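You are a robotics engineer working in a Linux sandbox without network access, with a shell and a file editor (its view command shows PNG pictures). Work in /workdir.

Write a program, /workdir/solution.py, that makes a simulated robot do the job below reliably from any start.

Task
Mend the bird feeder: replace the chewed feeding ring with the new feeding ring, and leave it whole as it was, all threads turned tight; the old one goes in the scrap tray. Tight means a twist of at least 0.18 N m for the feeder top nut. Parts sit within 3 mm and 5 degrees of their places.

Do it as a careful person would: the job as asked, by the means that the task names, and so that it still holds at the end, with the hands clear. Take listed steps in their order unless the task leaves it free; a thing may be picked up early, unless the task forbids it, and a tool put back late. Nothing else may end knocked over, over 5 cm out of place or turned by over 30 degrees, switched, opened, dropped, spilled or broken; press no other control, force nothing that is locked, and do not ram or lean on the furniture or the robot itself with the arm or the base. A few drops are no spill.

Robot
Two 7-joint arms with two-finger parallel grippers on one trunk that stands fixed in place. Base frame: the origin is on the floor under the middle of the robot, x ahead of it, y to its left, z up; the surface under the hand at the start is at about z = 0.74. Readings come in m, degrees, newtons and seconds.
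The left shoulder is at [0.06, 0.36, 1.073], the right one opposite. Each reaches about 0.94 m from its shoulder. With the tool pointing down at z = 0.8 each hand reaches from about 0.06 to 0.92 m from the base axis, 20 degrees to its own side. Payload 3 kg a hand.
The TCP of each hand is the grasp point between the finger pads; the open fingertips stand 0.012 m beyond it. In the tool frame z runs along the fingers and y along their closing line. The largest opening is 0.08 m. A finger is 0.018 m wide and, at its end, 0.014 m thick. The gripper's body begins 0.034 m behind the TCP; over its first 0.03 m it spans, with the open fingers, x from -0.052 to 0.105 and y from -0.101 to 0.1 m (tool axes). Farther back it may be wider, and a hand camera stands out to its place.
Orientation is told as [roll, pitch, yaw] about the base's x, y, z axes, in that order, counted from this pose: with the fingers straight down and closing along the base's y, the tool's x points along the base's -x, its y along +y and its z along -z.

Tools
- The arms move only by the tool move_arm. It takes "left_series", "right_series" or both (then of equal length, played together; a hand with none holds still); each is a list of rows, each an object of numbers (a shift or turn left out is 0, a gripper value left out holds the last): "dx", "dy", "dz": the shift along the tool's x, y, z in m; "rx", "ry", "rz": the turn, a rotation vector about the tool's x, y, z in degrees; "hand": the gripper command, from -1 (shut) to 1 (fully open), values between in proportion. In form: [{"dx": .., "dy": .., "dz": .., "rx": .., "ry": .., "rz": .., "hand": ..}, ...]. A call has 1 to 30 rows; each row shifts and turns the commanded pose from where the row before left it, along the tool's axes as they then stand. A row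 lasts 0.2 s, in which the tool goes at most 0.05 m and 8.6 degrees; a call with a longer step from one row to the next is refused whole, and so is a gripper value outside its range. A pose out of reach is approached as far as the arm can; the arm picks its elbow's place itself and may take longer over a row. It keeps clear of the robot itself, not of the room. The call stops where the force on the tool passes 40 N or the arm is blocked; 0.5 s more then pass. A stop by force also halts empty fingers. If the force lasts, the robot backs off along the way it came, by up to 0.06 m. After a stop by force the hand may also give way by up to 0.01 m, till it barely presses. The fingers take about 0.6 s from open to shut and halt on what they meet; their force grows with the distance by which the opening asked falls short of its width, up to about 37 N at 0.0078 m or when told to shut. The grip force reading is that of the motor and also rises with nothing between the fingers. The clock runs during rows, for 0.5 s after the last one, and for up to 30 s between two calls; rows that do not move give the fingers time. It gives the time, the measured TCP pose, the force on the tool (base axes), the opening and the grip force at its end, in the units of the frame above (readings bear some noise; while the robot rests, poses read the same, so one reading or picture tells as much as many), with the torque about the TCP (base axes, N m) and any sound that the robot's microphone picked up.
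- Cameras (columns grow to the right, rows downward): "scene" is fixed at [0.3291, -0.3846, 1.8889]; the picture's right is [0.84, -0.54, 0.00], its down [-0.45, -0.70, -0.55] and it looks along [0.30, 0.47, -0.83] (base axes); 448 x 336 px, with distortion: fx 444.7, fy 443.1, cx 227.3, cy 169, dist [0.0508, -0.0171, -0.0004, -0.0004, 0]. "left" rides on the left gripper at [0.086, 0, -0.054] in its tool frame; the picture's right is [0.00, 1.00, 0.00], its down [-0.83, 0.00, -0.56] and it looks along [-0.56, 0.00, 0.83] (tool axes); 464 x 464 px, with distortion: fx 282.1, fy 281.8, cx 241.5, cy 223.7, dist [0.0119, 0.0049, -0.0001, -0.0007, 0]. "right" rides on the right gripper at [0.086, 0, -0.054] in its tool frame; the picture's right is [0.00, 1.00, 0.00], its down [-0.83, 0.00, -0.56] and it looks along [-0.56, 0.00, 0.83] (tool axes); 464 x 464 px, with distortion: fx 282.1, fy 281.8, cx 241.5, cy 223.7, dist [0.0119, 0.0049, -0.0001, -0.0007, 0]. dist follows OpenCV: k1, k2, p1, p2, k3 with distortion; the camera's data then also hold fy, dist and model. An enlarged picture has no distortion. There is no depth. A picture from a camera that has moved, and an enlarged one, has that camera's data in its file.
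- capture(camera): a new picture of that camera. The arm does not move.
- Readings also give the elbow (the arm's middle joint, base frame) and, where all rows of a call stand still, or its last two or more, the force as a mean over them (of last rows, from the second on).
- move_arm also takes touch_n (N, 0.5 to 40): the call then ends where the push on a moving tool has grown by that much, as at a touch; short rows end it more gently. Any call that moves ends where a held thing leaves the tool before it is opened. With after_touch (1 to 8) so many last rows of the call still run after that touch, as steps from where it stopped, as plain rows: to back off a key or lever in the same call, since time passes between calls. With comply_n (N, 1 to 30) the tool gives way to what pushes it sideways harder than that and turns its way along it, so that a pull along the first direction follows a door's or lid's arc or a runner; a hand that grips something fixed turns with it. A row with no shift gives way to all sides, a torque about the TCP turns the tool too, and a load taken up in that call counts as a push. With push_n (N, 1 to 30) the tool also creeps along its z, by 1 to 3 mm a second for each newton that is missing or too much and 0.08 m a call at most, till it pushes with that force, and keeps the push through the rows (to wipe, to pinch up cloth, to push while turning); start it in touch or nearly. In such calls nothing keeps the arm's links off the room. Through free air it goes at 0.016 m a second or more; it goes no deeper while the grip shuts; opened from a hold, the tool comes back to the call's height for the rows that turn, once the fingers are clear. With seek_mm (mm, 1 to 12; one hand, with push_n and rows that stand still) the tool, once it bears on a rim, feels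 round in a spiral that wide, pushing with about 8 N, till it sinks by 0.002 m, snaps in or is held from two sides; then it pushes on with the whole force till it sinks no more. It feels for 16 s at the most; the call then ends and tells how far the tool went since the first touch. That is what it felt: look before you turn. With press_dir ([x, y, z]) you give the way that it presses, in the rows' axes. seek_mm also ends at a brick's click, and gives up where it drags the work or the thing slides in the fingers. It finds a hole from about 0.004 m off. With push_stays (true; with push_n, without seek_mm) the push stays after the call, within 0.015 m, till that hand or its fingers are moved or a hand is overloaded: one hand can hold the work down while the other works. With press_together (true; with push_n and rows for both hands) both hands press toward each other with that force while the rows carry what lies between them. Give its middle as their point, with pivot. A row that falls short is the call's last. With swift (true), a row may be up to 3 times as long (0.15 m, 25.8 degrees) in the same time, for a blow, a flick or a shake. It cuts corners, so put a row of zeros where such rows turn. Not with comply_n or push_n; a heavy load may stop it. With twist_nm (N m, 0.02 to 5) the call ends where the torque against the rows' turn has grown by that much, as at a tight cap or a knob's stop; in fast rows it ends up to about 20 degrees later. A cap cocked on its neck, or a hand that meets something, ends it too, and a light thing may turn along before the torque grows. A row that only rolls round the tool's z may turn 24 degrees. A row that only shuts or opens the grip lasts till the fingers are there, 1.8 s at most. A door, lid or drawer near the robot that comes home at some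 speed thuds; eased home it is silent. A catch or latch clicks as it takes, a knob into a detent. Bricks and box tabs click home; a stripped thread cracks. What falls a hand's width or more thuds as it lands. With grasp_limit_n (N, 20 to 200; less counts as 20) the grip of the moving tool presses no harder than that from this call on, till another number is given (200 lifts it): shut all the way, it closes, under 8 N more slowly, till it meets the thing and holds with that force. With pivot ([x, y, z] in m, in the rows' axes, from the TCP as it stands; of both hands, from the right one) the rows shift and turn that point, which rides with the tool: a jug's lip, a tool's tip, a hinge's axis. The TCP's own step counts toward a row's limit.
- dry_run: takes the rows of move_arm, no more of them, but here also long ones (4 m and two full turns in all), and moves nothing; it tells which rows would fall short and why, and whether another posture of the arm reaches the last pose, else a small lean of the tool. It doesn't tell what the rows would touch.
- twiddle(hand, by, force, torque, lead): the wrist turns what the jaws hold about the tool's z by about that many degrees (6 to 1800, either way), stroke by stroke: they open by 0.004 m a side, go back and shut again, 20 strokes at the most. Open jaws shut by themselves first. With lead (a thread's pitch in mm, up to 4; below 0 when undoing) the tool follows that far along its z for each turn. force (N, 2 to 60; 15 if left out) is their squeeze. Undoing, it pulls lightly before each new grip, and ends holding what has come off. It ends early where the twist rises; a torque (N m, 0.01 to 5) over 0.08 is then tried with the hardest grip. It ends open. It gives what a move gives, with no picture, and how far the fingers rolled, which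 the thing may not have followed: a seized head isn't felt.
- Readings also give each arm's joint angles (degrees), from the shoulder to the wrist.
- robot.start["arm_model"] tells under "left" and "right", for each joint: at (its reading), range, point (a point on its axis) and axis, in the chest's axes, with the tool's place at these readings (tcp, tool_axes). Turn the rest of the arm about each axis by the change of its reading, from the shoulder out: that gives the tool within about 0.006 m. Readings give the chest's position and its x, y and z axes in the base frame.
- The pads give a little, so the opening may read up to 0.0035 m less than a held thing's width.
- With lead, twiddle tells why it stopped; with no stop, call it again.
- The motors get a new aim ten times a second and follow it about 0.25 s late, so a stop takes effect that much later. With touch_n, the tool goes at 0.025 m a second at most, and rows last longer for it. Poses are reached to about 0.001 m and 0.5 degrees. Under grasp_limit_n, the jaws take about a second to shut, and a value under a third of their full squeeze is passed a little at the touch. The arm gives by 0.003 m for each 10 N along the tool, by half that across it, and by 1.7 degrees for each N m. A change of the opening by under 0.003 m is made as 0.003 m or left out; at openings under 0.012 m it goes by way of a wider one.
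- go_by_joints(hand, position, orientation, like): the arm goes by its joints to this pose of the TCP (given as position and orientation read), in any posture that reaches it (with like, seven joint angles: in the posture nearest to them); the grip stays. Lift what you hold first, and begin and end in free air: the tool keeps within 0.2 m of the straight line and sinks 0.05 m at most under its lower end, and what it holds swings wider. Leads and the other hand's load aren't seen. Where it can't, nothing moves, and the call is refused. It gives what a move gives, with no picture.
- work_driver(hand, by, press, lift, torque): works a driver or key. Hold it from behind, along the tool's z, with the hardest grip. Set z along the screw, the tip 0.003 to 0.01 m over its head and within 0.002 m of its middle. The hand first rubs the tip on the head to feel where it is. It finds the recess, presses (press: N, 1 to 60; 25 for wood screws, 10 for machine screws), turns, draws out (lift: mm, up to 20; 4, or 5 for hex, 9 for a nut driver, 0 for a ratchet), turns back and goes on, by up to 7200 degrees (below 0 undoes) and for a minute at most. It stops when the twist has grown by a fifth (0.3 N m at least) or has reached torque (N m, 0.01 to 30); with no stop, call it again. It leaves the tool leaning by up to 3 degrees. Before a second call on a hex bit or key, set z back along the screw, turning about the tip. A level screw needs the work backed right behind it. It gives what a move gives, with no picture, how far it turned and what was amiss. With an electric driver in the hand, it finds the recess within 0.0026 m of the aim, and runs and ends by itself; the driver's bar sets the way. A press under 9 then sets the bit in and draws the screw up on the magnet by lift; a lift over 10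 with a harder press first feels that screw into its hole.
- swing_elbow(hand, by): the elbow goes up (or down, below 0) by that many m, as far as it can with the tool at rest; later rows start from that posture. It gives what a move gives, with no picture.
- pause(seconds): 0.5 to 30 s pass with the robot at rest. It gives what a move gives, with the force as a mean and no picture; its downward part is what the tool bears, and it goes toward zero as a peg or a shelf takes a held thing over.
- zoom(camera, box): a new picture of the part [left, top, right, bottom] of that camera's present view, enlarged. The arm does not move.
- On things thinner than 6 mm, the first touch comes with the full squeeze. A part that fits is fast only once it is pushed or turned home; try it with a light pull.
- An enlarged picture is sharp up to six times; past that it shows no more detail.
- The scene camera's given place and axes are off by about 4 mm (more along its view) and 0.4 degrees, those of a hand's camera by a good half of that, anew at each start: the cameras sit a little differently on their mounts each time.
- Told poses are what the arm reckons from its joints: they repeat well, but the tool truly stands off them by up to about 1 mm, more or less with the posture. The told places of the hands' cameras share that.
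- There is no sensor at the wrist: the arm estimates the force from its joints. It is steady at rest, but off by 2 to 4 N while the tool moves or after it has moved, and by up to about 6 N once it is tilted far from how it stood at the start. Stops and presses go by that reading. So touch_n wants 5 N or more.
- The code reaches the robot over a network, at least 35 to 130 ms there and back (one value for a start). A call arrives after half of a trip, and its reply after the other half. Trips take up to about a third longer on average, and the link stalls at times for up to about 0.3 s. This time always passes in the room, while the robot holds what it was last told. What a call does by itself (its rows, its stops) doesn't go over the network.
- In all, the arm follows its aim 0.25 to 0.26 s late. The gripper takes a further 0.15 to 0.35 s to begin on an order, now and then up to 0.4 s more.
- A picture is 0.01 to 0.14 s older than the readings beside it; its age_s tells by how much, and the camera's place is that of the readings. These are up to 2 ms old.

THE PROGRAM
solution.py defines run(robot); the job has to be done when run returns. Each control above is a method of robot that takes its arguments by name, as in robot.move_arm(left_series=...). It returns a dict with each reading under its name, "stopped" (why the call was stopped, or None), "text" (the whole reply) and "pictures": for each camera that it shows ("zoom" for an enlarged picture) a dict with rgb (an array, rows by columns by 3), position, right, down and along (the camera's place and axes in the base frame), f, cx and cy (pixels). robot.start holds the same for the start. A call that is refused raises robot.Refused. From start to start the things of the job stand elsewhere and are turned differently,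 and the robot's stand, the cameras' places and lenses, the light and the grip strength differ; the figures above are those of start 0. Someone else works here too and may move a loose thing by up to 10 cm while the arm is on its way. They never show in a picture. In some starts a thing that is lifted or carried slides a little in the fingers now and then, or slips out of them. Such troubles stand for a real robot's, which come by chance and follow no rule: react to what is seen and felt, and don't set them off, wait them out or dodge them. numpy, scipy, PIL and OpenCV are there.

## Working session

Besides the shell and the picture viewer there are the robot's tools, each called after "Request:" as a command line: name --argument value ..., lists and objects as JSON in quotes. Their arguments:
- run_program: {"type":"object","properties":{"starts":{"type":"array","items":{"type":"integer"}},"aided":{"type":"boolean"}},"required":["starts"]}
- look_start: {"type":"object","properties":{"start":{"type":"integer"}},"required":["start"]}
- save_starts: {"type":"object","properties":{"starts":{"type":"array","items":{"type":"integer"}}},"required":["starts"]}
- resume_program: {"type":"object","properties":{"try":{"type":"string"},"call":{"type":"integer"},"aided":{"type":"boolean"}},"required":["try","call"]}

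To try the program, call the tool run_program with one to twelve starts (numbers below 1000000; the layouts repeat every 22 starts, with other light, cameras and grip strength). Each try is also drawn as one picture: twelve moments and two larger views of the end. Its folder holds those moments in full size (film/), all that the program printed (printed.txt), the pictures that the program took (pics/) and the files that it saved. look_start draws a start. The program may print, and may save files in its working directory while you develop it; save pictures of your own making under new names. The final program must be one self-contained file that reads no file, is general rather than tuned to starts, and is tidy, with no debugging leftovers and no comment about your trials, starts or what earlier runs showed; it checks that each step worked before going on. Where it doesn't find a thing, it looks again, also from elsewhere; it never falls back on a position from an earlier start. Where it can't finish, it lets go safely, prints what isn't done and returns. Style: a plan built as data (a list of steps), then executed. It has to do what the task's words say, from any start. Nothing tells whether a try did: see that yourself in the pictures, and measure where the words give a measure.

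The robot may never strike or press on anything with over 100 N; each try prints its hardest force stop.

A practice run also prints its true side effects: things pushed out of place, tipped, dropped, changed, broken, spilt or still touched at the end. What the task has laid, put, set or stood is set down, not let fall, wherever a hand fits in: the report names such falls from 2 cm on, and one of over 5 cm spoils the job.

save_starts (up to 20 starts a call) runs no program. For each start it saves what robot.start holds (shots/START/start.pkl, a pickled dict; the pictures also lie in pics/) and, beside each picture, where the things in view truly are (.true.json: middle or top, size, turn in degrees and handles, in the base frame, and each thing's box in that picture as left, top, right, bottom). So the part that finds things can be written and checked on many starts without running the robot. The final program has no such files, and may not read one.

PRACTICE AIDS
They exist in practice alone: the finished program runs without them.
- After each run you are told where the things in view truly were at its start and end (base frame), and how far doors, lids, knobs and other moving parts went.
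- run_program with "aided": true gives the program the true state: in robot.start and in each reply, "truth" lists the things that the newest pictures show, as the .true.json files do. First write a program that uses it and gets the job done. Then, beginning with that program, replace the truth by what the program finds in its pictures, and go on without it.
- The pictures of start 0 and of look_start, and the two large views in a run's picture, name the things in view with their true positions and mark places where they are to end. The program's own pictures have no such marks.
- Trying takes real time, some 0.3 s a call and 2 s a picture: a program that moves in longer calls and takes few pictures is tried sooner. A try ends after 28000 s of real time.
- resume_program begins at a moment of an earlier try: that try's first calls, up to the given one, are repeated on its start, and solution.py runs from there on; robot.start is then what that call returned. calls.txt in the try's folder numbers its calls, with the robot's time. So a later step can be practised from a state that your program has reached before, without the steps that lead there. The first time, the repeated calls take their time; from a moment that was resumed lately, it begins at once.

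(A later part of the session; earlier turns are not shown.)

```bash
cd /workdir/dev; ls; wc -l src/*; cat build.sh; cat src/10_head.py src/20_shapes.py
```

```text
a.txt
b.txt
ba.py
build.sh
dbg.py
e1.py
e10.py
e11.py
e12.py
e13.py
e14.py
e2.py
e3.py
e4.py
e5.py
e6.py
e7.py
e8.py
e9.py
ed.py
geo.py
kin.py
lg.py
lib.py
m.png
m2.png
m3.png
mk.sh
mkdrop.py
mkres.py
mont.py
res.py
scenes0.png
scenes1.png
sec.json
src
src_v1
t1.py
t2.py
t3.py
t4.py
t5.py
t6.py
t7.py
vis.py
x1.py
x2.py
x3.py
x4.py
x5.py
xj.py
   86 src/10_head.py
  134 src/20_shapes.py
  243 src/30_vision.py
   65 src/35_table.py
  260 src/40_arms.py
   50 src/45_grips.py
  374 src/50_bench.py
  531 src/60_job.py
 1743 total
#!/bin/bash
# build.sh dev [extra.py] | final
cd /workdir/dev
if [ "$1" = final ]; then cat src/*.py | grep -v "^ *NOTE(" > ../solution.py; else shift; cat src/*.py dbg.py "$@" > ../solution.py; fi
python -m py_compile ../solution.py
"""Mend the bird feeder: strip it, swap the feeding ring, build it up again and tighten the nut."""
import contextlib
import copy
import itertools
from collections import namedtuple
from operator import itemgetter

import cv2
import numpy as np
from scipy.spatial.transform import Rotation

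UP = np.array([0.0, 0.0, 1.0])
CIRCLE = np.arange(12) * np.pi / 6
FINGERS_DOWN = np.diag([-1.0, 1.0, -1.0])
first = itemgetter(0)


class Trouble(Exception):
    """A step did not work out."""


class OutOfReach(Trouble):
    """An arm stayed short of where it was sent."""


# ---------------------------------------------------------------- geometry

class Pose(namedtuple('Pose', 'p R')):
    """A rigid frame: its origin and its axes (as columns)."""

    def out(self, points):
        return np.asarray(points) @ self.R.T + self.p

    def into(self, points):
        return (np.asarray(points) - self.p) @ self.R

    def carry(self, other):
        return Pose(self.out(other.p), self.R @ other.R)

    def inverse(self):
        return Pose(-self.p @ self.R, self.R.T)

    def shifted(self, by):
        return Pose(self.p + by, self.R)

    @property
    def axis(self):
        return self.R[:, 2]

    @property
    def lean(self):
        return angle(self.axis, UP)


def spin(vector):
    return Rotation.from_rotvec(vector).as_matrix()


def upright(x, y, z):
    return Pose(np.array([x, y, z], float), np.eye(3))


def unit(v):
    return v / (np.linalg.norm(v, axis=-1, keepdims=True) + 1e-12)


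def angle(a, b):
    """Between two unit vectors, in degrees."""
    return np.degrees(np.arccos(np.clip(a @ b, -1, 1)))


def around(radius, height, angles):
    return np.stack(np.broadcast_arrays(radius * np.cos(angles), radius * np.sin(angles), height), -1)


def lattice(*axes):
    return np.stack(np.meshgrid(*axes, indexing='ij'), -1).reshape(-1, len(axes))


def disc(radius, step):
    """Level offsets within a radius."""
    line = np.arange(-round(radius / step), round(radius / step) + 1) * step
    points = lattice(line, line, [0.0])
    return points[np.linalg.norm(points, axis=1) <= radius + 1e-9]


# ---------------------------------------------------------------- the things

class Turned:
    """A solid of revolution, given by its half section as (radius, height) corners in mm.

    The first `rims` corners show as edges in a picture. It may come to rest at any of its `leans`.
    """
    GRAIN = 0.00025
    least_edges = 0.33

    def __init__(self, colour, rims, section, leans=(0,), clear=False):
        self.colour, self.rims, self.leans, self.clear = colour, rims, leans, clear
        self.section = np.array(section) / 1000
        self.radius, self.height = self.section.max(0)
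        self.size = np.hypot(self.radius, self.height / 2)
        body = np.zeros((int(self.height / self.GRAIN) + 4, int(self.radius / self.GRAIN) + 4), np.uint8)
        cv2.fillPoly(body, [np.round(self.section / self.GRAIN + [0, 1]).astype(np.int32)], 1)
        self.core = cv2.erode(body, np.ones((5, 5), np.uint8))
        self.sides = list(zip(self.section, np.roll(self.section, -1, axis=0)))

    def resting(self, lean, yaw=0.0):
        """Its pose when it leans that much on a level top, with its middle over the origin."""
        R = spin(UP * np.radians(yaw)) @ spin([0, np.radians(lean), 0])
        depth = np.max(self.section @ [np.hypot(*R[:2, 2]), -R[2, 2]])
        return Pose(UP * depth - R[:, 2] * [1, 1, 0] * self.height / 2, R)

    def rests(self):
        return [self.resting(lean, yaw) for lean in self.leans for yaw in range(0, 360, 20 if lean % 180 else 360)]

    def blocks(self, points):
        """Which points lie inside the opaque material."""
        row = np.clip(points[..., 2] / self.GRAIN + 1.5, 0, self.core.shape[0] - 1).astype(int)
        col = np.clip(np.hypot(points[..., 0], points[..., 1]) / self.GRAIN + 0.5, 0, self.core.shape[1] - 1).astype(int)
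        return (self.core[row, col] > 0) & (not self.clear)

    def distance(self, points):
        """How far points are from the solid, with its hollows taken as filled."""
        here = np.column_stack([np.hypot(points[:, 0], points[:, 1]), points[:, 2]])
        gap = np.full(len(here), np.inf)
        for a, b in self.sides:
            near = a + np.clip((here - a) @ (b - a) / ((b - a) @ (b - a)), 0, 1)[:, None] * (b - a)
            gap = np.minimum(gap, np.linalg.norm(np.maximum(here - near, 0), axis=1))
        return np.maximum(gap, -here[:, 1])

    def edges(self, eye):
        """Points on the rims, and on the outline as seen from the eye, with their tangents."""
        points, tangents = [], []
        for r, z in self.section[:self.rims]:
            angles = np.linspace(0, 2 * np.pi, int(np.clip(r * 1800, 24, 90)), endpoint=False)
            points.append(around(r, z, angles))
            tangents.append(around(1.0, 0.0, angles + np.pi / 2))
        for (r0, z0), (r1, z1) in self.sides[:self.rims - 1]:
            if z1 - z0 < 0.005:
                continue
            graze = (r0 + (r1 - r0) * (eye[2] - z0) / (z1 - z0)) / (np.hypot(*eye[:2]) + 1e-9)
            for side in (-1, 1) if abs(graze) < 0.9 else ():
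                bearing = np.arctan2(eye[1], eye[0]) + side * np.arccos(graze)
                a, b = around(r0, z0, bearing), around(r1, z1, bearing)
                share = np.linspace(0.1, 0.9, int(np.clip((z1 - z0) * 400, 4, 14)))[:, None]
                points.append(a + share * (b - a))
                tangents.append(np.tile(unit(b - a), (len(share), 1)))
        return np.vstack(points), np.vstack(tangents)

    def corners(self):
        return np.vstack([around(r, z, np.arange(36) * np.pi / 18) for r, z in self.section])

    def skin(self, pitch):
        """Points all over the surface, about a pitch apart."""
        points = []
        for a, b in self.sides:
            count = max(1, round(np.linalg.norm(b - a) / pitch))
            for r, z in a + (np.arange(count)[:, None] + 0.5) / count * (b - a):
                points.append(around(r, z, np.linspace(0, 2 * np.pi, int(2 * np.pi * r / pitch) + 3)[1:]))
        return np.vstack(points)


class Tray:
    """The scrap tray: a shallow box with its long side along x."""
    colour, clear, radius, height, floor = 'steel', False, 0.085, 0.03, 0.004
    least_edges = 0.7
    half = np.array([0.064, 0.054, 0.0])

    def rests(self):
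        return [Pose(np.zeros(3), spin(UP * np.radians(yaw))) for yaw in range(0, 180, 15)]

    def blocks(self, points):
        return np.zeros(points.shape[:-1], bool)

    def distance(self, points):
        return np.linalg.norm(np.maximum(np.abs(points) - self.half - UP * self.height, 0), axis=1)

    def edges(self, eye):
        run = np.linspace(-0.8, 0.8, 14)
        long, short = lattice(run, [-1, 1], [0]), lattice([-1, 1], run, [0])
        tangents = np.repeat(np.eye(3)[:2], len(long), axis=0)
        return np.vstack([long, short]) * self.half + UP * self.height, tangents

    def skin(self, pitch):
        run = np.linspace(-0.95, 0.95, int(0.13 / pitch) + 2)
        return lattice(run, run, [0]) * self.half + UP * self.height


RING_SECTION = [(28.1, 0), (28.05, 35.9), (25.8, 35.9), (24.6, 28.3), (20.3, 28.3), (20.5, 0)]
SHAPES = {
    'dish': Turned('black', 2, [(77.7, 0), (84.4, 17.6), (81, 17.6), (76, 8), (0, 8), (0, 0)]),
    'rod': Turned('any', 3, [(4, 0), (4, 151.2), (3, 153.2), (0, 153.2), (0, 0)]),
    'tip': Turned('any', 2, [(4, 0), (3, 2), (0, 2), (0, 0)]),
    'old ring': Turned('pale green', 5, RING_SECTION, (0, 22, 90, 180)),
    'new ring': Turned('green', 5, RING_SECTION, (0, 22, 90, 180)),
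    'tube': Turned('any', 4, [(24.35, 0), (24.35, 80), (21.2, 80), (21.2, 0)], (0, 90), clear=True),
    'collar': Turned('red', 6, [(16.5, 0), (19.2, 0), (20.8, 5.9), (26.9, 5.9), (26.9, 17.8), (4.4, 17.8),
                                (4.4, 5.9), (16.5, 5.9)], (0, 90, 180)),
    'roof': Turned('copper', 6, [(71.1, 0), (71.1, 1.4), (29.4, 24.5), (12.9, 24.5), (12.9, 43.4), (4.4, 43.4),
                                 (4.4, 22), (28, 22), (68, 0)], (0, 144)),
    'nut': Turned('brass', 4, [(4.2, 0), (13.5, 0), (13.1, 15.5), (10, 20.4), (0, 23), (0, 0)], (0, 90, 158)),
    'tray': Tray(),
}
# Height of each part's foot over the foot of the dish when the feeder is whole.
SEAT = {'dish': 0.0, 'rod': 0.008, 'tip': 0.1592, 'old ring': 0.008, 'new ring': 0.008, 'tube': 0.036,
        'collar': 0.110, 'roof': 0.106, 'nut': 0.150}
# Hue range in degrees, saturation range, brightness range.
COLOURS = {
    'any': ((0, 360), (0, 1), (0, 1)),
    'wood': ((15, 70), (0.12, 0.68), (0.16, 1)),
    'black': ((0, 360), (0, 1), (0, 0.38)),
    'steel': ((175, 275), (0.04, 0.55), (0.1, 1)),
    'green': ((85, 175), (0.35, 1), (0.04, 1)),
    'pale green': ((60, 185), (0.1, 0.75), (0.08, 1)),
    'red': ((330, 378), (0.3, 1), (0.12, 1)),
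    'copper': ((3, 42), (0.3, 1), (0.12, 1)),
    'brass': ((20, 75), (0.25, 1), (0.1, 1)),
}
```

```bash
cd /workdir/dev; cat src/30_vision.py src/35_table.py
```

```text
# ---------------------------------------------------------------- pictures

def camera_pose(picture):
    axes = np.column_stack([picture[k] for k in ('right', 'down', 'along')])
    return Pose(np.array(picture['position'], float), Rotation.from_matrix(axes).as_matrix())


def project(lens, local):
    """Pixels of points given in a camera's axes."""
    x, y = np.moveaxis(local[..., :2] / np.maximum(local[..., 2:], 1e-3), -1, 0)
    if lens.get('dist') is not None:
        k1, k2, p1, p2, _ = lens['dist']
        r2 = np.minimum(x * x + y * y, 2.0)
        gain = 1 + k1 * r2 + k2 * r2 * r2
        x, y = (x * gain + 2 * p1 * x * y + p2 * (r2 + 2 * x * x),
                y * gain + 2 * p2 * x * y + p1 * (r2 + 2 * y * y))
    return np.stack([lens['cx'] + lens['f'] * x, lens['cy'] + lens.get('fy', lens['f']) * y], -1)


def sample(image, pixels):
    """The picture's values at pixels of any array shape."""
    flat = pixels.reshape(-1, 2).astype(np.float32)
    padded = np.resize(flat, (len(flat) // 2000 + 1, 2000, 2))
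    values = cv2.remap(image, padded, None, cv2.INTER_LINEAR, borderMode=cv2.BORDER_REPLICATE)
    return values.reshape(-1, *image.shape[2:])[:len(flat)].reshape(*pixels.shape[:-1], *image.shape[2:])


def in_gripper(points, opening):
    """Which points, in the tool's axes, lie in the fingers or the palm."""
    x, y, z = np.moveaxis(points, -1, 0)
    y, back = np.abs(y) - opening / 2, np.maximum(0, -z - 0.006)
    finger = (np.abs(x) < 0.0115 + 0.2 * back) & (z < 0.0135) & (y > 0.0003) & (y < 0.017 + 1.3 * back)
    return finger | ((z < -0.034) & (np.abs(x) < 0.025))


class View:
    """A picture with its camera's pose and, for a hand's camera, the gripper that may be in the way."""

    def __init__(self, picture, mount_error=None, tool=None, opening=0.0):
        self.lens, self.tool, self.opening = picture, tool, opening
        self.told = camera_pose(picture)
        self.camera = self.told.carry(mount_error or upright(0, 0, 0))
        self.rgb = np.ascontiguousarray(picture['rgb'], np.float32)
        self.tone = np.log(cv2.GaussianBlur(self.rgb, (0, 0), 0.8) + 25)
        self.hsv = cv2.cvtColor(cv2.GaussianBlur(self.rgb, (0, 0), 1.0) / 255, cv2.COLOR_RGB2HSV)
        self.fields = {}

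    def pixels(self, points):
        return project(self.lens, self.camera.into(points))

    def scale(self, point):
        """Pixels to the metre at a point."""
        return self.lens['f'] / max(0.03, self.camera.into(point)[2])

    def framed(self, pixels):
        return np.all((pixels > 3) & (pixels < np.array(self.rgb.shape[1::-1]) - 4), axis=-1)

    def unhidden(self, points, things):
        """Which points neither the things nor the gripper hide."""
        rays = points[:, None] + unit(self.camera.p - points)[:, None] * np.arange(0.001, 0.15, 0.0012)[:, None]
        ahead = self.camera.into(rays)[..., 2] > 0
        hit = np.zeros(ahead.shape, bool)
        for shape, pose in things:
            hit |= shape.blocks(pose.into(rays))
        free = ~(hit & ahead).any(1)
        return free & self.past_gripper(points) if self.tool else free

    def past_gripper(self, points):
        reach = np.minimum(np.linalg.norm(points - self.camera.p, axis=1)[:, None], np.arange(0.06, 0.14, 0.003))
        rays = self.camera.p + unit(points - self.camera.p)[:, None] * reach[..., None]
        return ~in_gripper(self.tool.into(rays), self.opening).any(1)

    def is_colour(self, colour):
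        (h0, h1), (s0, s1), (v0, v1) = COLOURS[colour]
        h, s, v = np.moveaxis(self.hsv, -1, 0)
        return (((h - h0) % 360 <= h1 - h0) & (s >= s0) & (s <= s1) & (v >= v0) & (v <= v1)).astype(np.float32)

    def share(self, colour, points, unseen=0):
        """For each row of points, the share of those in the picture that have the colour."""
        pixels = self.pixels(points)
        seen = self.framed(pixels)
        count = seen.sum(-1)
        return np.where(count >= 6, (sample(self.is_colour(colour), pixels) * seen).sum(-1) / (count + 1e-9), unseen)

    def contrast(self, points, others):
        """For each row of points, how much their hue differs from that at a row of others, from 0 to 1."""
        here, there = (np.median(sample(self.tone, self.pixels(p)), axis=1) for p in (points, others))
        gap = np.ptp(here - there, axis=1)
        return gap ** 2 / (gap ** 2 + 0.12 ** 2)

    def edge_field(self, blur):
        """Edge direction (as a doubled angle) times a strength that levels off at 1."""
        blur = round(max(0.3, blur), 1)
        if blur not in self.fields:
            gy, gx = np.gradient(cv2.GaussianBlur(self.tone, (0, 0), blur), axis=(0, 1))
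            xx, yy, xy = (gx * gx).sum(2), (gy * gy).sum(2), (gx * gy).sum(2)
            floor = 4 * np.median(xx + yy) + (0.012 / max(1.0, blur)) ** 2
            self.fields[blur] = np.dstack([xx - yy, 2 * xy]) / (xx + yy + floor)[..., None]
        return self.fields[blur]

    def outline(self, model, others):
        """The visible edge points of placed shapes, and their normals in the picture."""
        points, tangents = [], []
        for shape, pose in model:
            p, t = shape.edges(pose.into(self.camera.p))
            points.append(pose.out(p))
            tangents.append(t @ pose.R.T)
        points, tangents = np.vstack(points), np.vstack(tangents)
        keep = self.unhidden(points, model + others)
        along = unit(self.pixels(points + 1e-4 * tangents) - self.pixels(points))
        return points[keep], along[keep, ::-1] * [1, -1]

    def nearest_edges(self, pixels, normals, reach):
        """For each pixel: how far along its normal the likeliest edge lies, and how clear it is."""
        steps = np.arange(-int(2 * reach) - 3, int(2 * reach) + 4) / 2
        line = pixels[:, None] + normals[:, None] * steps[:, None]
        aside = normals[:, None, ::-1] * [1.5, -1.5]
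        profile = sum(sample(self.tone, line + k * aside) for k in (-1, 0, 1)) / 3
        slope = np.linalg.norm(profile[:, 2:] - profile[:, :-2], axis=2)
        left, mid, right = slope[:, :-2], slope[:, 1:-1], slope[:, 2:]
        steps = steps[2:-2]
        clarity = mid ** 2 / (mid ** 2 + 0.04 ** 2) * ((mid >= left) & (mid > right))
        best = np.arange(len(pixels)), np.argmax(clarity * mid ** 0.3 * np.exp(-(steps / reach) ** 2), axis=1)
        bend = np.minimum(left[best] - 2 * mid[best] + right[best], -1e-9)
        return steps[best[1]] + np.clip((left[best] - right[best]) / bend, -1, 1) / 4, clarity[best]


def placed(group, pose):
    """A group is a list of (shape, height over the group's foot); this gives each shape its pose."""
    return [(shape, pose.shifted(pose.axis * lift)) for shape, lift in group]


def scores(view, group, pose, others, offsets, step):
    """How well edges and colours bear out the group at each offset from a pose: (edges, colours)."""
    model = placed(group, pose)
    points, normals = view.outline(model, others)
    useful = view.framed(view.pixels(points + offsets[::len(offsets) // 30 + 1, None])).any(0)
    keep = np.flatnonzero(useful)[::useful.sum() // 140 + 1]
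    pixels = view.pixels(points[keep] + offsets[:, None])
    nx, ny = normals[keep].T
    field = sample(view.edge_field(0.4 * step * view.scale(pose.p + UP * group[-1][1])), pixels)
    seen = view.framed(pixels)
    agree = (field[..., 0] * (nx * nx - ny * ny) + field[..., 1] * 2 * nx * ny) * seen
    edges = agree.sum(1) / np.maximum(seen.sum(1), max(36, 0.5 * len(keep)))
    colours = np.ones(len(offsets))
    for shape, place in model:
        skin = place.out(shape.skin(shape.radius / 3))
        shows = view.unhidden(skin, model + others)
        if shows.mean() > 0.15 or len(model) == 1:
            skin = skin[shows][::shows.sum() // 40 + 1]
            colours = np.minimum(colours, view.share(shape.colour, skin + offsets[:, None], 1))
    return edges, colours


def fit(views, group, pose, others, slack, reach=0.002, calibrate=False):
    """Slide a group onto the edges in the views.

    slack: how far it may plausibly be off (level, in height, in lean, in yaw; m and degrees).
    With calibrate, the error of the camera's mount is fitted as well. Gives (pose, mount error).
    """
    level, height, lean, yaw = slack
    spread = np.r_[level, level, height, np.radians([lean, lean, yaw]),
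                   np.array([0.003] * 3 + [0.005] * 3) * (1 if calibrate else 1e-6)]
    change = np.zeros(12)
    for shrink in (1, 0.6, 0.35, 0.2, 0.2):
        rows, gaps, clarities, widths = [], [], [], []
        for view in views:
            points, normals = view.outline(placed(group, pose), others)
            keep = view.framed(view.pixels(points))
            points, normals = points[keep], normals[keep]
            if not len(points):
                continue
            pixels, local = view.pixels(points), view.camera.into(points)
            width = max(1.5, reach * shrink * view.scale(points.mean(0)))
            gap, clarity = view.nearest_edges(pixels, normals, width)
            pull = np.column_stack([((project(view.lens, local + 1e-5 * e) - pixels) * normals).sum(1) * 1e5
                                    for e in np.eye(3)])
            world = pull @ view.camera.R.T
            rows.append(np.hstack([world, np.cross(points - pose.p, world), -pull, -np.cross(local, pull)]))
            gaps.append(gap), clarities.append(clarity), widths.append(np.full(len(gap), width))
        if not rows:
            break
        rows, gaps, clarities, widths = np.vstack(rows) * spread, *map(np.concatenate, (gaps, clarities, widths))
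        step = np.zeros(12)
        for soft in (1.0, 0.6, 0.4, 0.3):
            weight = clarities / (1 + ((gaps - rows @ step) / (soft * widths)) ** 2) ** 2 / (0.8 * widths) ** 2
            step = np.linalg.solve(rows.T @ (rows * weight[:, None]) + np.eye(12), rows.T @ (weight * gaps) - change)
        change += step
        step *= spread
        pose = Pose(pose.p + step[:3], spin(step[3:6]) @ pose.R)
        for view in views:
            view.camera = view.camera.carry(Pose(step[6:9], spin(step[9:])))
    return pose, views[0].told.inverse().carry(views[0].camera)


def peaks(offsets, values, apart, count):
    """Indices of the best values that lie some way apart."""
    values, best = values.copy(), []
    while len(best) < count and np.isfinite(values).any():
        best.append(np.argmax(values))
        values[np.linalg.norm(offsets - offsets[best[-1]], axis=1) < apart] = -np.inf
    return best


def agreement(view, group, pose, others):
    """How well edges and colours bear out the group at a pose, each from 0 to 1."""
    return [values[0] for values in scores(view, group, pose, others, np.zeros((1, 3)), 0.0005)]


def locate(view, group, guesses, others, radius, slack):
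    """The pose of the group within a radius of one of the guesses, or None."""
    size = max(shape.radius for shape, _ in group)
    step = min(max(radius / 14, 0.0005), size / 6, 0.006)
    offsets, rough = disc(radius, step), []
    for guess in guesses:
        edges, colours = scores(view, group, guess, others, offsets, step)
        merit = edges + 0.5 * np.minimum(colours, 0.6)
        rough += [(merit[i], guess.shifted(offsets[i])) for i in peaks(offsets, merit, size / 2, 2)]
    rough.sort(key=first, reverse=True)
    best, best_merit = None, 0
    for merit, pose in rough[:3]:
        if merit < max(0.2, rough[0][0] - 0.15):
            break
        fine = max(step / 3, 0.0004)
        offsets = disc(5 * fine, fine)
        pose = pose.shifted(offsets[np.argmax(scores(view, group, pose, others, offsets, fine)[0])])
        pose = fit([view], group, pose, others, slack, min(0.002, size / 4))[0]
        edges, colours = agreement(view, group, pose, others)
        NOTE('locate', view, group, pose, others, edges, colours)
        merit = edges + 0.5 * min(colours, 0.6)
        if edges > group[0][0].least_edges and colours > 0.25 and merit > best_merit:
            best, best_merit = pose, merit
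    return best


def likely_spots(view, shape, spots):
    """At which of the spots something of the shape's colour stands out, best with bare wood round it."""
    inside = spots[:, None] + disc(0.8 * shape.radius, shape.radius / 3) + UP * shape.height / 2
    outside = spots[:, None] + around(shape.radius + 0.03, 0.0, np.arange(24) * np.pi / 12)
    merit = view.share(shape.colour, inside) ** 0.5 * view.share('wood', outside) * view.contrast(inside, outside)
    return [spots[i] for i in peaks(spots, merit, 0.06, 5) if merit[i] > 0.12]


def sift(mask, how, size):
    return cv2.morphologyEx(mask.astype(np.uint8), how, cv2.getStructuringElement(cv2.MORPH_ELLIPSE, (size, size)))


def patches(mask, least):
    """The connected patches of a mask that have at least so many cells."""
    count, labels, stats, _ = cv2.connectedComponentsWithStats(mask, connectivity=4)
    return [(labels == k).astype(np.uint8) for k in range(1, count) if stats[k, cv2.CC_STAT_AREA] >= least]


def hull(mask):
    return cv2.fillConvexPoly(np.zeros_like(mask), cv2.convexHull(cv2.findNonZero(mask)), 1)


class Table:
    """A map of the bare table top, and of whatever unknown things stand on it."""
    CELL, CORNER, CELLS = 0.005, np.array([0.2, -0.75]), (200, 310)
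    TALL = 0.28

    def __init__(self, level, views, things):
        self.level = level
        spots = lattice(*(np.arange(n) * self.CELL + c for n, c in zip(self.CELLS, self.CORNER)), [level])
        # Floor and wall can pass for pale wood, so only full colour counts for the table's extent.
        top = hull(max(patches(self.wood(spots, views, things, 0.6), 1), key=np.sum))
        bare = self.wood(spots, views, things, 0.35) & top
        unknown = np.zeros_like(top)
        for patch in patches(sift(top > bare, cv2.MORPH_OPEN, 11), 1):
            unknown |= hull(patch)
        self.to_edge = cv2.distanceTransform(np.uint8(bare > unknown), cv2.DIST_L2, 5) * self.CELL
        self.to_unknown = np.minimum(cv2.distanceTransform(1 - unknown, cv2.DIST_L2, 5), 200) * self.CELL
        self.top = top

    def wood(self, spots, views, things, fullness):
        """The cells that lie under a known thing or show as wood, in a large patch, in one of the views."""
        found = np.zeros(len(spots), bool)
        for view in views:
            mask, saturation = view.is_colour('wood') > 0, view.hsv[..., 1]
            mask &= saturation > fullness * np.percentile(np.append(saturation[mask], 0), 75)
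            mask = sum(patches(sift(mask, cv2.MORPH_OPEN, 5), 0.04 * mask.size), np.zeros(mask.shape, np.float32))
            for shape, pose in things:
                outline = np.clip(view.pixels(pose.out(shape.skin(0.01))), -2000, 2000).astype(np.int32)
                cv2.fillConvexPoly(mask, cv2.convexHull(outline), 0)
            pixels = view.pixels(spots)
            found |= view.framed(pixels) & (view.camera.into(spots)[:, 2] > 0.05) & (sample(mask, pixels) > 0.5)
        for shape, pose in things:
            found |= np.linalg.norm((spots - pose.p)[:, :2], axis=1) < shape.radius + 0.015
        return sift(sift(found.reshape(self.CELLS), cv2.MORPH_CLOSE, 7), cv2.MORPH_OPEN, 21)

    def spots(self, every):
        """Points on the table top, in every so many cells."""
        cells = np.argwhere(self.top[::every, ::every]) * every
        return np.column_stack([cells * self.CELL + self.CORNER, np.full(len(cells), self.level)])

    def cell(self, points):
        return tuple(np.clip(np.round((points[:, :2] - self.CORNER) / self.CELL), 0, np.array(self.CELLS) - 1)
                     .astype(int).T)

    def room(self, points):
        """How far points are from the nearest end of the bare top."""
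        return self.to_edge[self.cell(points)]

    def distance(self, points):
        """How far points are from the unknown things, which are taken to be tall."""
        return np.hypot(self.to_unknown[self.cell(points)], np.maximum(0, points[:, 2] - self.level - self.TALL))
```

```bash
cd /workdir/dev; cat src/40_arms.py src/45_grips.py
```

```text
# ---------------------------------------------------------------- arms and hands

def tool_axes(yaw, tilt=0.0):
    """Fingers down, then tilted with the camera going up, then turned about the vertical (degrees)."""
    return spin(UP * np.radians(yaw)) @ spin([0, np.radians(tilt), 0]) @ FINGERS_DOWN


def yaw_of(R, near):
    return near + (np.degrees(np.arctan2(-R[0, 1], R[1, 1])) - near + 180) % 360 - 180


class Stance(namedtuple('Stance', 'pose yaw')):
    """A pose of the tool, and its yaw counted through whole turns of the wrist."""

    def shifted(self, by):
        return Stance(self.pose.shifted(by), self.yaw)

    def turned(self, point, vector):
        """Turned about a point by a rotation vector in degrees."""
        R = spin(np.radians(vector))
        return Stance(Pose(point + R @ (self.pose.p - point), R @ self.pose.R), yaw_of(R @ self.pose.R, self.yaw))

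    @property
    def standoff(self):
        """From where the open hand looks at a part and comes in to this stance."""
        return self.shifted(UP * 0.06 - self.pose.axis * [0.035, 0.035, 0])

    def toward(self, goal, share):
        """Part of the way to another stance. The wrist turns before it tilts, and rises before it turns back."""
        a, b = (spin(-UP * np.radians(s.yaw)) @ s.pose.R for s in (self, goal))
        eased = share ** 2 if b[2, 2] > a[2, 2] else 1 - (1 - share) ** 2
        yaw = self.yaw + share * (goal.yaw - self.yaw)
        R = spin(UP * np.radians(yaw)) @ a @ spin(eased * Rotation.from_matrix(a.T @ b).as_rotvec())
        return Stance(Pose(self.pose.p + share * (goal.pose.p - self.pose.p), R), yaw)


def plain(x, y, z, yaw=0.0, tilt=0.0):
    return Stance(Pose(np.array([x, y, z], float), tool_axes(yaw, tilt)), yaw)


class Grip(namedtuple('Grip', 'tilt held width')):
    """A way to hold a part: the tool's tilt, the part's pose in the tool's axes, and the width held."""

    @staticmethod
    def standing(tilt, height, back, width):
        """With the tool's point that high over an upright part's foot, and that far behind its axis."""
        return Grip(tilt, Pose(np.array([back, 0, height]), tool_axes(0, tilt)).inverse(), width)

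    def misfit(self, part, yaw):
        """The turn (a rotation vector) that the tool at that yaw needs to match the lean of the part."""
        axis = tool_axes(yaw, self.tilt) @ self.held.axis
        return unit(np.cross(axis, part.axis) + 1e-9) * angle(axis, part.axis)

    def stance(self, part, yaw):
        """The tool's stance when it holds the part at that pose."""
        R = spin(np.radians(self.misfit(part, yaw))) @ tool_axes(yaw, self.tilt)
        return Stance(Pose(part.p - R @ self.held.p, R), yaw_of(R, yaw))

    def like(self, other):
        return angle(self.held.axis, other.held.axis) < 12 and np.linalg.norm(self.held.p - other.held.p) < 0.008


def box(xs, ys, zs):
    points = lattice(*(np.linspace(lo, hi, int((hi - lo) / 0.02) + 2) for lo, hi in (xs, ys, zs)))
    return points[np.any((points == points.min(0)) | (points == points.max(0)), axis=1)]


PALM = np.vstack([box((-0.021, 0.021), (-0.102, 0.102), (-0.107, -0.036)),
                  box((-0.052, -0.028), (-0.02, 0.02), (-0.085, -0.049)),
                  box((0.072, 0.109), (-0.013, 0.013), (-0.087, -0.053)),
                  *(around(0.048, z, CIRCLE) for z in np.arange(-0.11, -0.25, -0.03))])
BALL = unit(box((-0.01, 0.015), (-0.01, 0.015), (-0.01, 0.015)) - 0.0025)


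def hand_points(opening):
    finger = np.vstack([box((-0.009, 0.009), (0, 0.014), (-0.008, 0.012)),
                        box((-0.011, 0.011), (0.008, 0.027), (-0.036, -0.025))]) + [0, opening / 2, 0]
    return np.vstack([PALM, finger, finger * [1, -1, 1]])


class Arm:
    """The arm's joint model, to tell what it can reach."""

    def __init__(self, start, name):
        model = start['arm_model'][name]
        chest = Pose(np.array(start['chest position']), np.array(start['chest axes']).T)
        self.zero = np.radians(model['at'])
        self.low, self.high = np.radians(model['range']).T
        self.points, self.axes = chest.out(model['point']), unit(np.array(model['axis']) @ chest.R.T)
        self.tool = chest.carry(Pose(np.array(model['tcp']), Rotation.from_matrix(model['tool_axes']).as_matrix().T))
        self.home = Stance(self.tool, yaw_of(self.tool.R, 0))

    def forward(self, angles):
        frame, points, axes = upright(0, 0, 0), [], []
        for point, axis, R in zip(self.points, self.axes, spin(self.axes * (angles - self.zero)[:, None])):
            points.append(frame.out(point)), axes.append(frame.R @ axis)
            frame = frame.carry(Pose(point - R @ point, R))
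        return frame.carry(self.tool), np.array(points), np.array(axes)

    def may_reach(self, point):
        """A quick test that a point on the table lies comfortably within the arm's range."""
        return 0.38 < np.linalg.norm((point - self.points[0])[:2]) < 0.73

    def reach(self, stance):
        """(Least room to a joint limit in degrees, points on the wrist and forearm), or None if out of reach."""
        angles, middle, half = self.zero, (self.low + self.high) / 2, (self.high - self.low) / 2
        for k in range(1, 33):
            goal = self.home.toward(stance, min(1, k / 16)).pose
            tool, points, axes = self.forward(angles)
            error = np.r_[goal.p - tool.p, 0.3 * Rotation.from_matrix(goal.R @ tool.R.T).as_rotvec()]
            jacobian = np.vstack([np.cross(axes, tool.p - points).T, 0.3 * axes.T])
            inverse = jacobian.T @ np.linalg.inv(jacobian @ jacobian.T + 3e-4 * np.eye(6))
            ease = (np.eye(7) - inverse @ jacobian) @ (-0.3 * ((angles - middle) / half) ** 5) * (k < 26)
            angles = np.clip(angles + np.clip(inverse @ error + ease, -0.5, 0.5), self.low, self.high)
        if np.linalg.norm(error) > 0.001:
            return None
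        room = np.degrees(np.minimum(angles - self.low, self.high - angles).min())
        forearm = points[4] + np.array([0, 0.25, 0.5])[:, None] * (points[3] - points[4])
        centres = np.vstack([forearm, points[4] + 0.06 * axes[5], points[4] - 0.06 * axes[5]])
        return room, (centres[:, None] + 0.065 * BALL).reshape(-1, 3)


class Hand:
    """One hand: its moves, its camera and what it holds."""

    def __init__(self, robot, name):
        self.robot, self.name, self.side = robot, name, 1 if name == 'left' else -1
        self.arm = Arm(robot.start, name)
        self.part = self.grip = self.lost = self.mount_error = None
        self.aim = self.arm.home
        self.read(robot.start)
        self.aim = self.stance
        self.lens = robot.start['pictures'][name]
        self.mount = self.pose.inverse().carry(camera_pose(self.lens))

    def read(self, reply):
        R = Rotation.from_euler('xyz', reply[self.name + '_orientation'], degrees=True).as_matrix() @ FINGERS_DOWN
        self.pose = Pose(np.array(reply[self.name + '_position']), R)
        self.stance = Stance(self.pose, yaw_of(R, self.aim.yaw))
        self.opening = reply[self.name + '_gripper_width']
        self.force = np.array(reply[self.name + '_contact_force'])
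        self.torque = np.array(reply[self.name + '_wrist_torque'])
        self.roll = reply[self.name + '_joint angles'][6]

    @property
    def load(self):
        """The pose of the part that the hand holds."""
        return self.pose.carry(self.grip.held)

    def points(self):
        """Points on the hand and on what it holds, in the tool's axes."""
        load = [self.grip.held.out(SHAPES[self.part].skin(0.015))] if self.part else []
        return np.vstack([hand_points(self.opening), *load])

    def play(self, rows, end, **options):
        """Run rows that lead to a stance. True if a touch or a twist, as asked for, ended them early."""
        start, roll = self.stance.yaw, self.roll
        reply = self.robot.move_arm(**{self.name + '_series': rows}, **options)
        stopped, self.aim = reply['stopped'] or '', end
        self.read(reply)
        if stopped:
            self.stance = Stance(self.pose, yaw_of(self.pose.R, start + self.roll - roll))
        NOTE('move', self, reply, options)
        askew = np.degrees(Rotation.from_matrix(end.pose.R.T @ self.pose.R).magnitude())
        short = np.linalg.norm(end.pose.p - self.pose.p)
        if stopped or short > 0.002 or askew > 1.5:
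            self.aim = self.stance
        if self.part and ('left the tool' in stopped or self.opening < 0.6 * self.grip.width):
            self.lost, self.part = (self.part, self.load), None
            raise Trouble(f'the {self.lost[0]} slipped out of the fingers')
        if stopped and not options:
            raise Trouble(f'the {self.name} arm was stopped: {stopped}')
        if not stopped and 'push_n' not in options and (short > 0.015 or askew > 10):
            raise OutOfReach(f'the {self.name} arm does not reach')
        return bool(stopped)

    def go(self, *stances, step=0.04, turn=8.0, **options):
        """Move through stances in steps of that size (m, degrees). True if stopped by a touch or a twist."""
        way = [self.aim]
        for goal in stances:
            start, count = way[-1], 1
            while True:
                leg = [start.toward(goal, k / count) for k in range(count + 1)]
                moves = [self.row(a, b) for a, b in zip(leg, leg[1:])]
                excess = max(max(np.linalg.norm(m[:3]) / step, np.linalg.norm(m[3:]) / turn) for m in moves)
                excess = max(excess, abs(goal.yaw - start.yaw) / count / turn)
                if excess <= 1.001:
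                    break
                count = max(count + 1, int(count * excess))
            way += leg[1:]
        way.append(way[-1])
        for index in range(0, len(way) - 1, 30):
            part = way[index:index + 31]
            rows = [dict(zip(('dx', 'dy', 'dz', 'rx', 'ry', 'rz'), self.row(a, b).tolist()))
                    for a, b in zip(part, part[1:])]
            if self.play(rows, part[-1], **options):
                return True
        return False

    @staticmethod
    def row(a, b):
        move = a.pose.inverse().carry(b.pose)
        return np.r_[move.p, Rotation.from_matrix(move.R).as_rotvec(degrees=True)]

    def corrected(self, goal):
        """The stance to aim for so that the tool, which lags its aim a little, comes to the goal."""
        return Stance(Pose(goal.pose.p + self.aim.pose.p - self.pose.p,
                           self.aim.pose.R @ self.pose.R.T @ goal.pose.R), goal.yaw)

    def settle(self, goal, within):
        """Come to a stance closely, from just above, since the joints stick in very small moves."""
        self.go(goal, step=0.02)
        for _ in range(4):
            miss = goal.pose.p - self.pose.p
            askew = np.degrees(Rotation.from_matrix(goal.pose.R.T @ self.pose.R).magnitude())
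            if np.linalg.norm(miss[:2]) <= within and abs(miss[2]) < 0.0015 and askew < 0.7:
                return
            aim = self.corrected(goal)
            self.go(aim.shifted(UP * 0.006), aim, step=0.003)
        if np.linalg.norm(goal.pose.p - self.pose.p) > 0.004:
            raise OutOfReach(f'the {self.name} arm does not reach')

    def roll_to(self, yaw, rise=0.0, turn=22.0, **options):
        """Turn about the fingers' own axis, rising along it meanwhile."""
        by = yaw - self.aim.yaw
        count = int(abs(by) / turn) + 1
        rows = [{'rz': -by / count, 'dz': -rise / count}] * count
        end = self.aim.pose.carry(Pose(-UP * rise, spin(-UP * np.radians(by))))
        return self.play(rows, Stance(end, yaw), **options)

    def feel_in(self, direction):
        """Press the part, which bears on a rim, that way and feel round for the opening."""
        self.play([{}] * 3, self.aim, push_n=7, seek_mm=3, press_dir=(direction @ self.pose.R).tolist())
        self.aim = self.stance

    def open(self, width=0.08):
        self.part = None
        self.play([{'hand': float(min(1, width / 0.04 - 1))}], self.aim)

    def shut(self, part, grip):
        """Close the fingers gently on a part, then grip it firmly."""
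        self.play([{'hand': grip.width / 0.04 - 1}, {'hand': -1}], self.aim)
        if abs(self.opening - grip.width) > 0.004:
            raise Trouble(f'the fingers did not get the {part}')
        self.part, self.grip = part, grip

    def look(self, points=None):
        """A picture of the hand's camera, enlarged on the points if there are any."""
        if points is None:
            picture = self.robot.capture(camera=self.name)['pictures'][self.name]
        else:
            size = np.array(self.lens['rgb'].shape[1::-1])
            pixels = project(self.lens, self.pose.carry(self.mount).into(points))
            half = np.clip(np.ptp(pixels, axis=0).max() / 2 + 10, size.min() / 12, size.min() / 2)
            centre = np.clip((pixels.min(0) + pixels.max(0)) / 2, half, size - half)
            frame = [int(v) for v in (*(centre - half), *(centre + half))]
            picture = self.robot.zoom(camera=self.name, box=frame)['pictures']['zoom']
        return View(picture, self.mount_error, self.pose, self.opening)


# ---------------------------------------------------------------- grips

# The rod stands too tall for a hand over the rings and the tube, so these are held from the side.
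GRIPS = {
    'nut': Grip.standing(0, 0.014, 0, 0.0255),
    'roof': Grip.standing(0, 0.0385, 0, 0.0245),
    'collar': Grip.standing(0, 0.0195, 0, 0.0525),
    'tube': Grip.standing(65, 0.063, 0.0035, 0.047),
    'old ring': Grip.standing(65, 0.036, 0.0035, 0.0555),
    'new ring': Grip.standing(65, 0.036, 0.0035, 0.0555),
}
RING_FROM_ABOVE = Grip.standing(0, 0.026, 0, 0.0555)
TILTS = (0, -25, 25, 48, 65)
# Where along its axis a loose part is taken when its usual grip cannot be had.
WAIST = {'nut': 0.012, 'roof': 0.0385, 'collar': 0.014, 'tube': 0.055, 'old ring': 0.028, 'new ring': 0.028}


def landing(name, grip):
    """How to put down a part held like that so that it stands, or else comes nearest to standing.

    Gives (the degrees by which it falls short of that, a grip whose part is the spot on the table).
    """
    shape, hand, options = SHAPES[name], hand_points(grip.width + 0.014), []
    corners = grip.held.out(shape.corners())
    for tilt in range(-25, 66):
        R = tool_axes(0, tilt)
        lean, foot, lowest = angle(R @ grip.held.axis, UP), np.min(corners @ R[2]), np.min(hand @ R[2])
        rest = 0 if lean < 25 else 90 if abs(lean - 90) < 10 else 180
        spot = R @ grip.held.out(UP * shape.height / 2) * [1, 1, 0] + UP * min(foot, lowest)
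        cost = rest + abs(lean - rest) + 4000 * max(0, foot - lowest)
        options.append((cost, Grip(tilt, Pose(-spot, R).inverse(), grip.width)))
    return min(options, key=first)


def any_grips(name, lean):
    """Grips across a loose part that lies at a lean, with those first after which it can be stood up."""
    shape, width, grips = SHAPES[name], GRIPS[name].width, []
    on_end = not 10 < lean < 170
    for yaw, tilt in itertools.product(range(0, 360, 360 if on_end else 45 if lean > 140 else 180), TILTS):
        part = shape.resting(180 * round(lean / 180) if on_end else lean, yaw)
        waist = part.out(UP * WAIST[name])
        for rise in np.arange(0, shape.height - waist[2] + 0.003 if on_end else 0.005, 0.001):
            tool = Pose(waist + UP * rise, tool_axes(0, tilt))
            hand = tool.out(hand_points(width + 0.01))
            if hand[:, 2].min() > 0.002 and shape.distance(part.into(hand)).min() > 0:
                grips.append(Grip(tilt, tool.inverse().carry(part), width))
                break
    return sorted(grips, key=lambda grip: round(landing(name, grip)[0] / 20))
```

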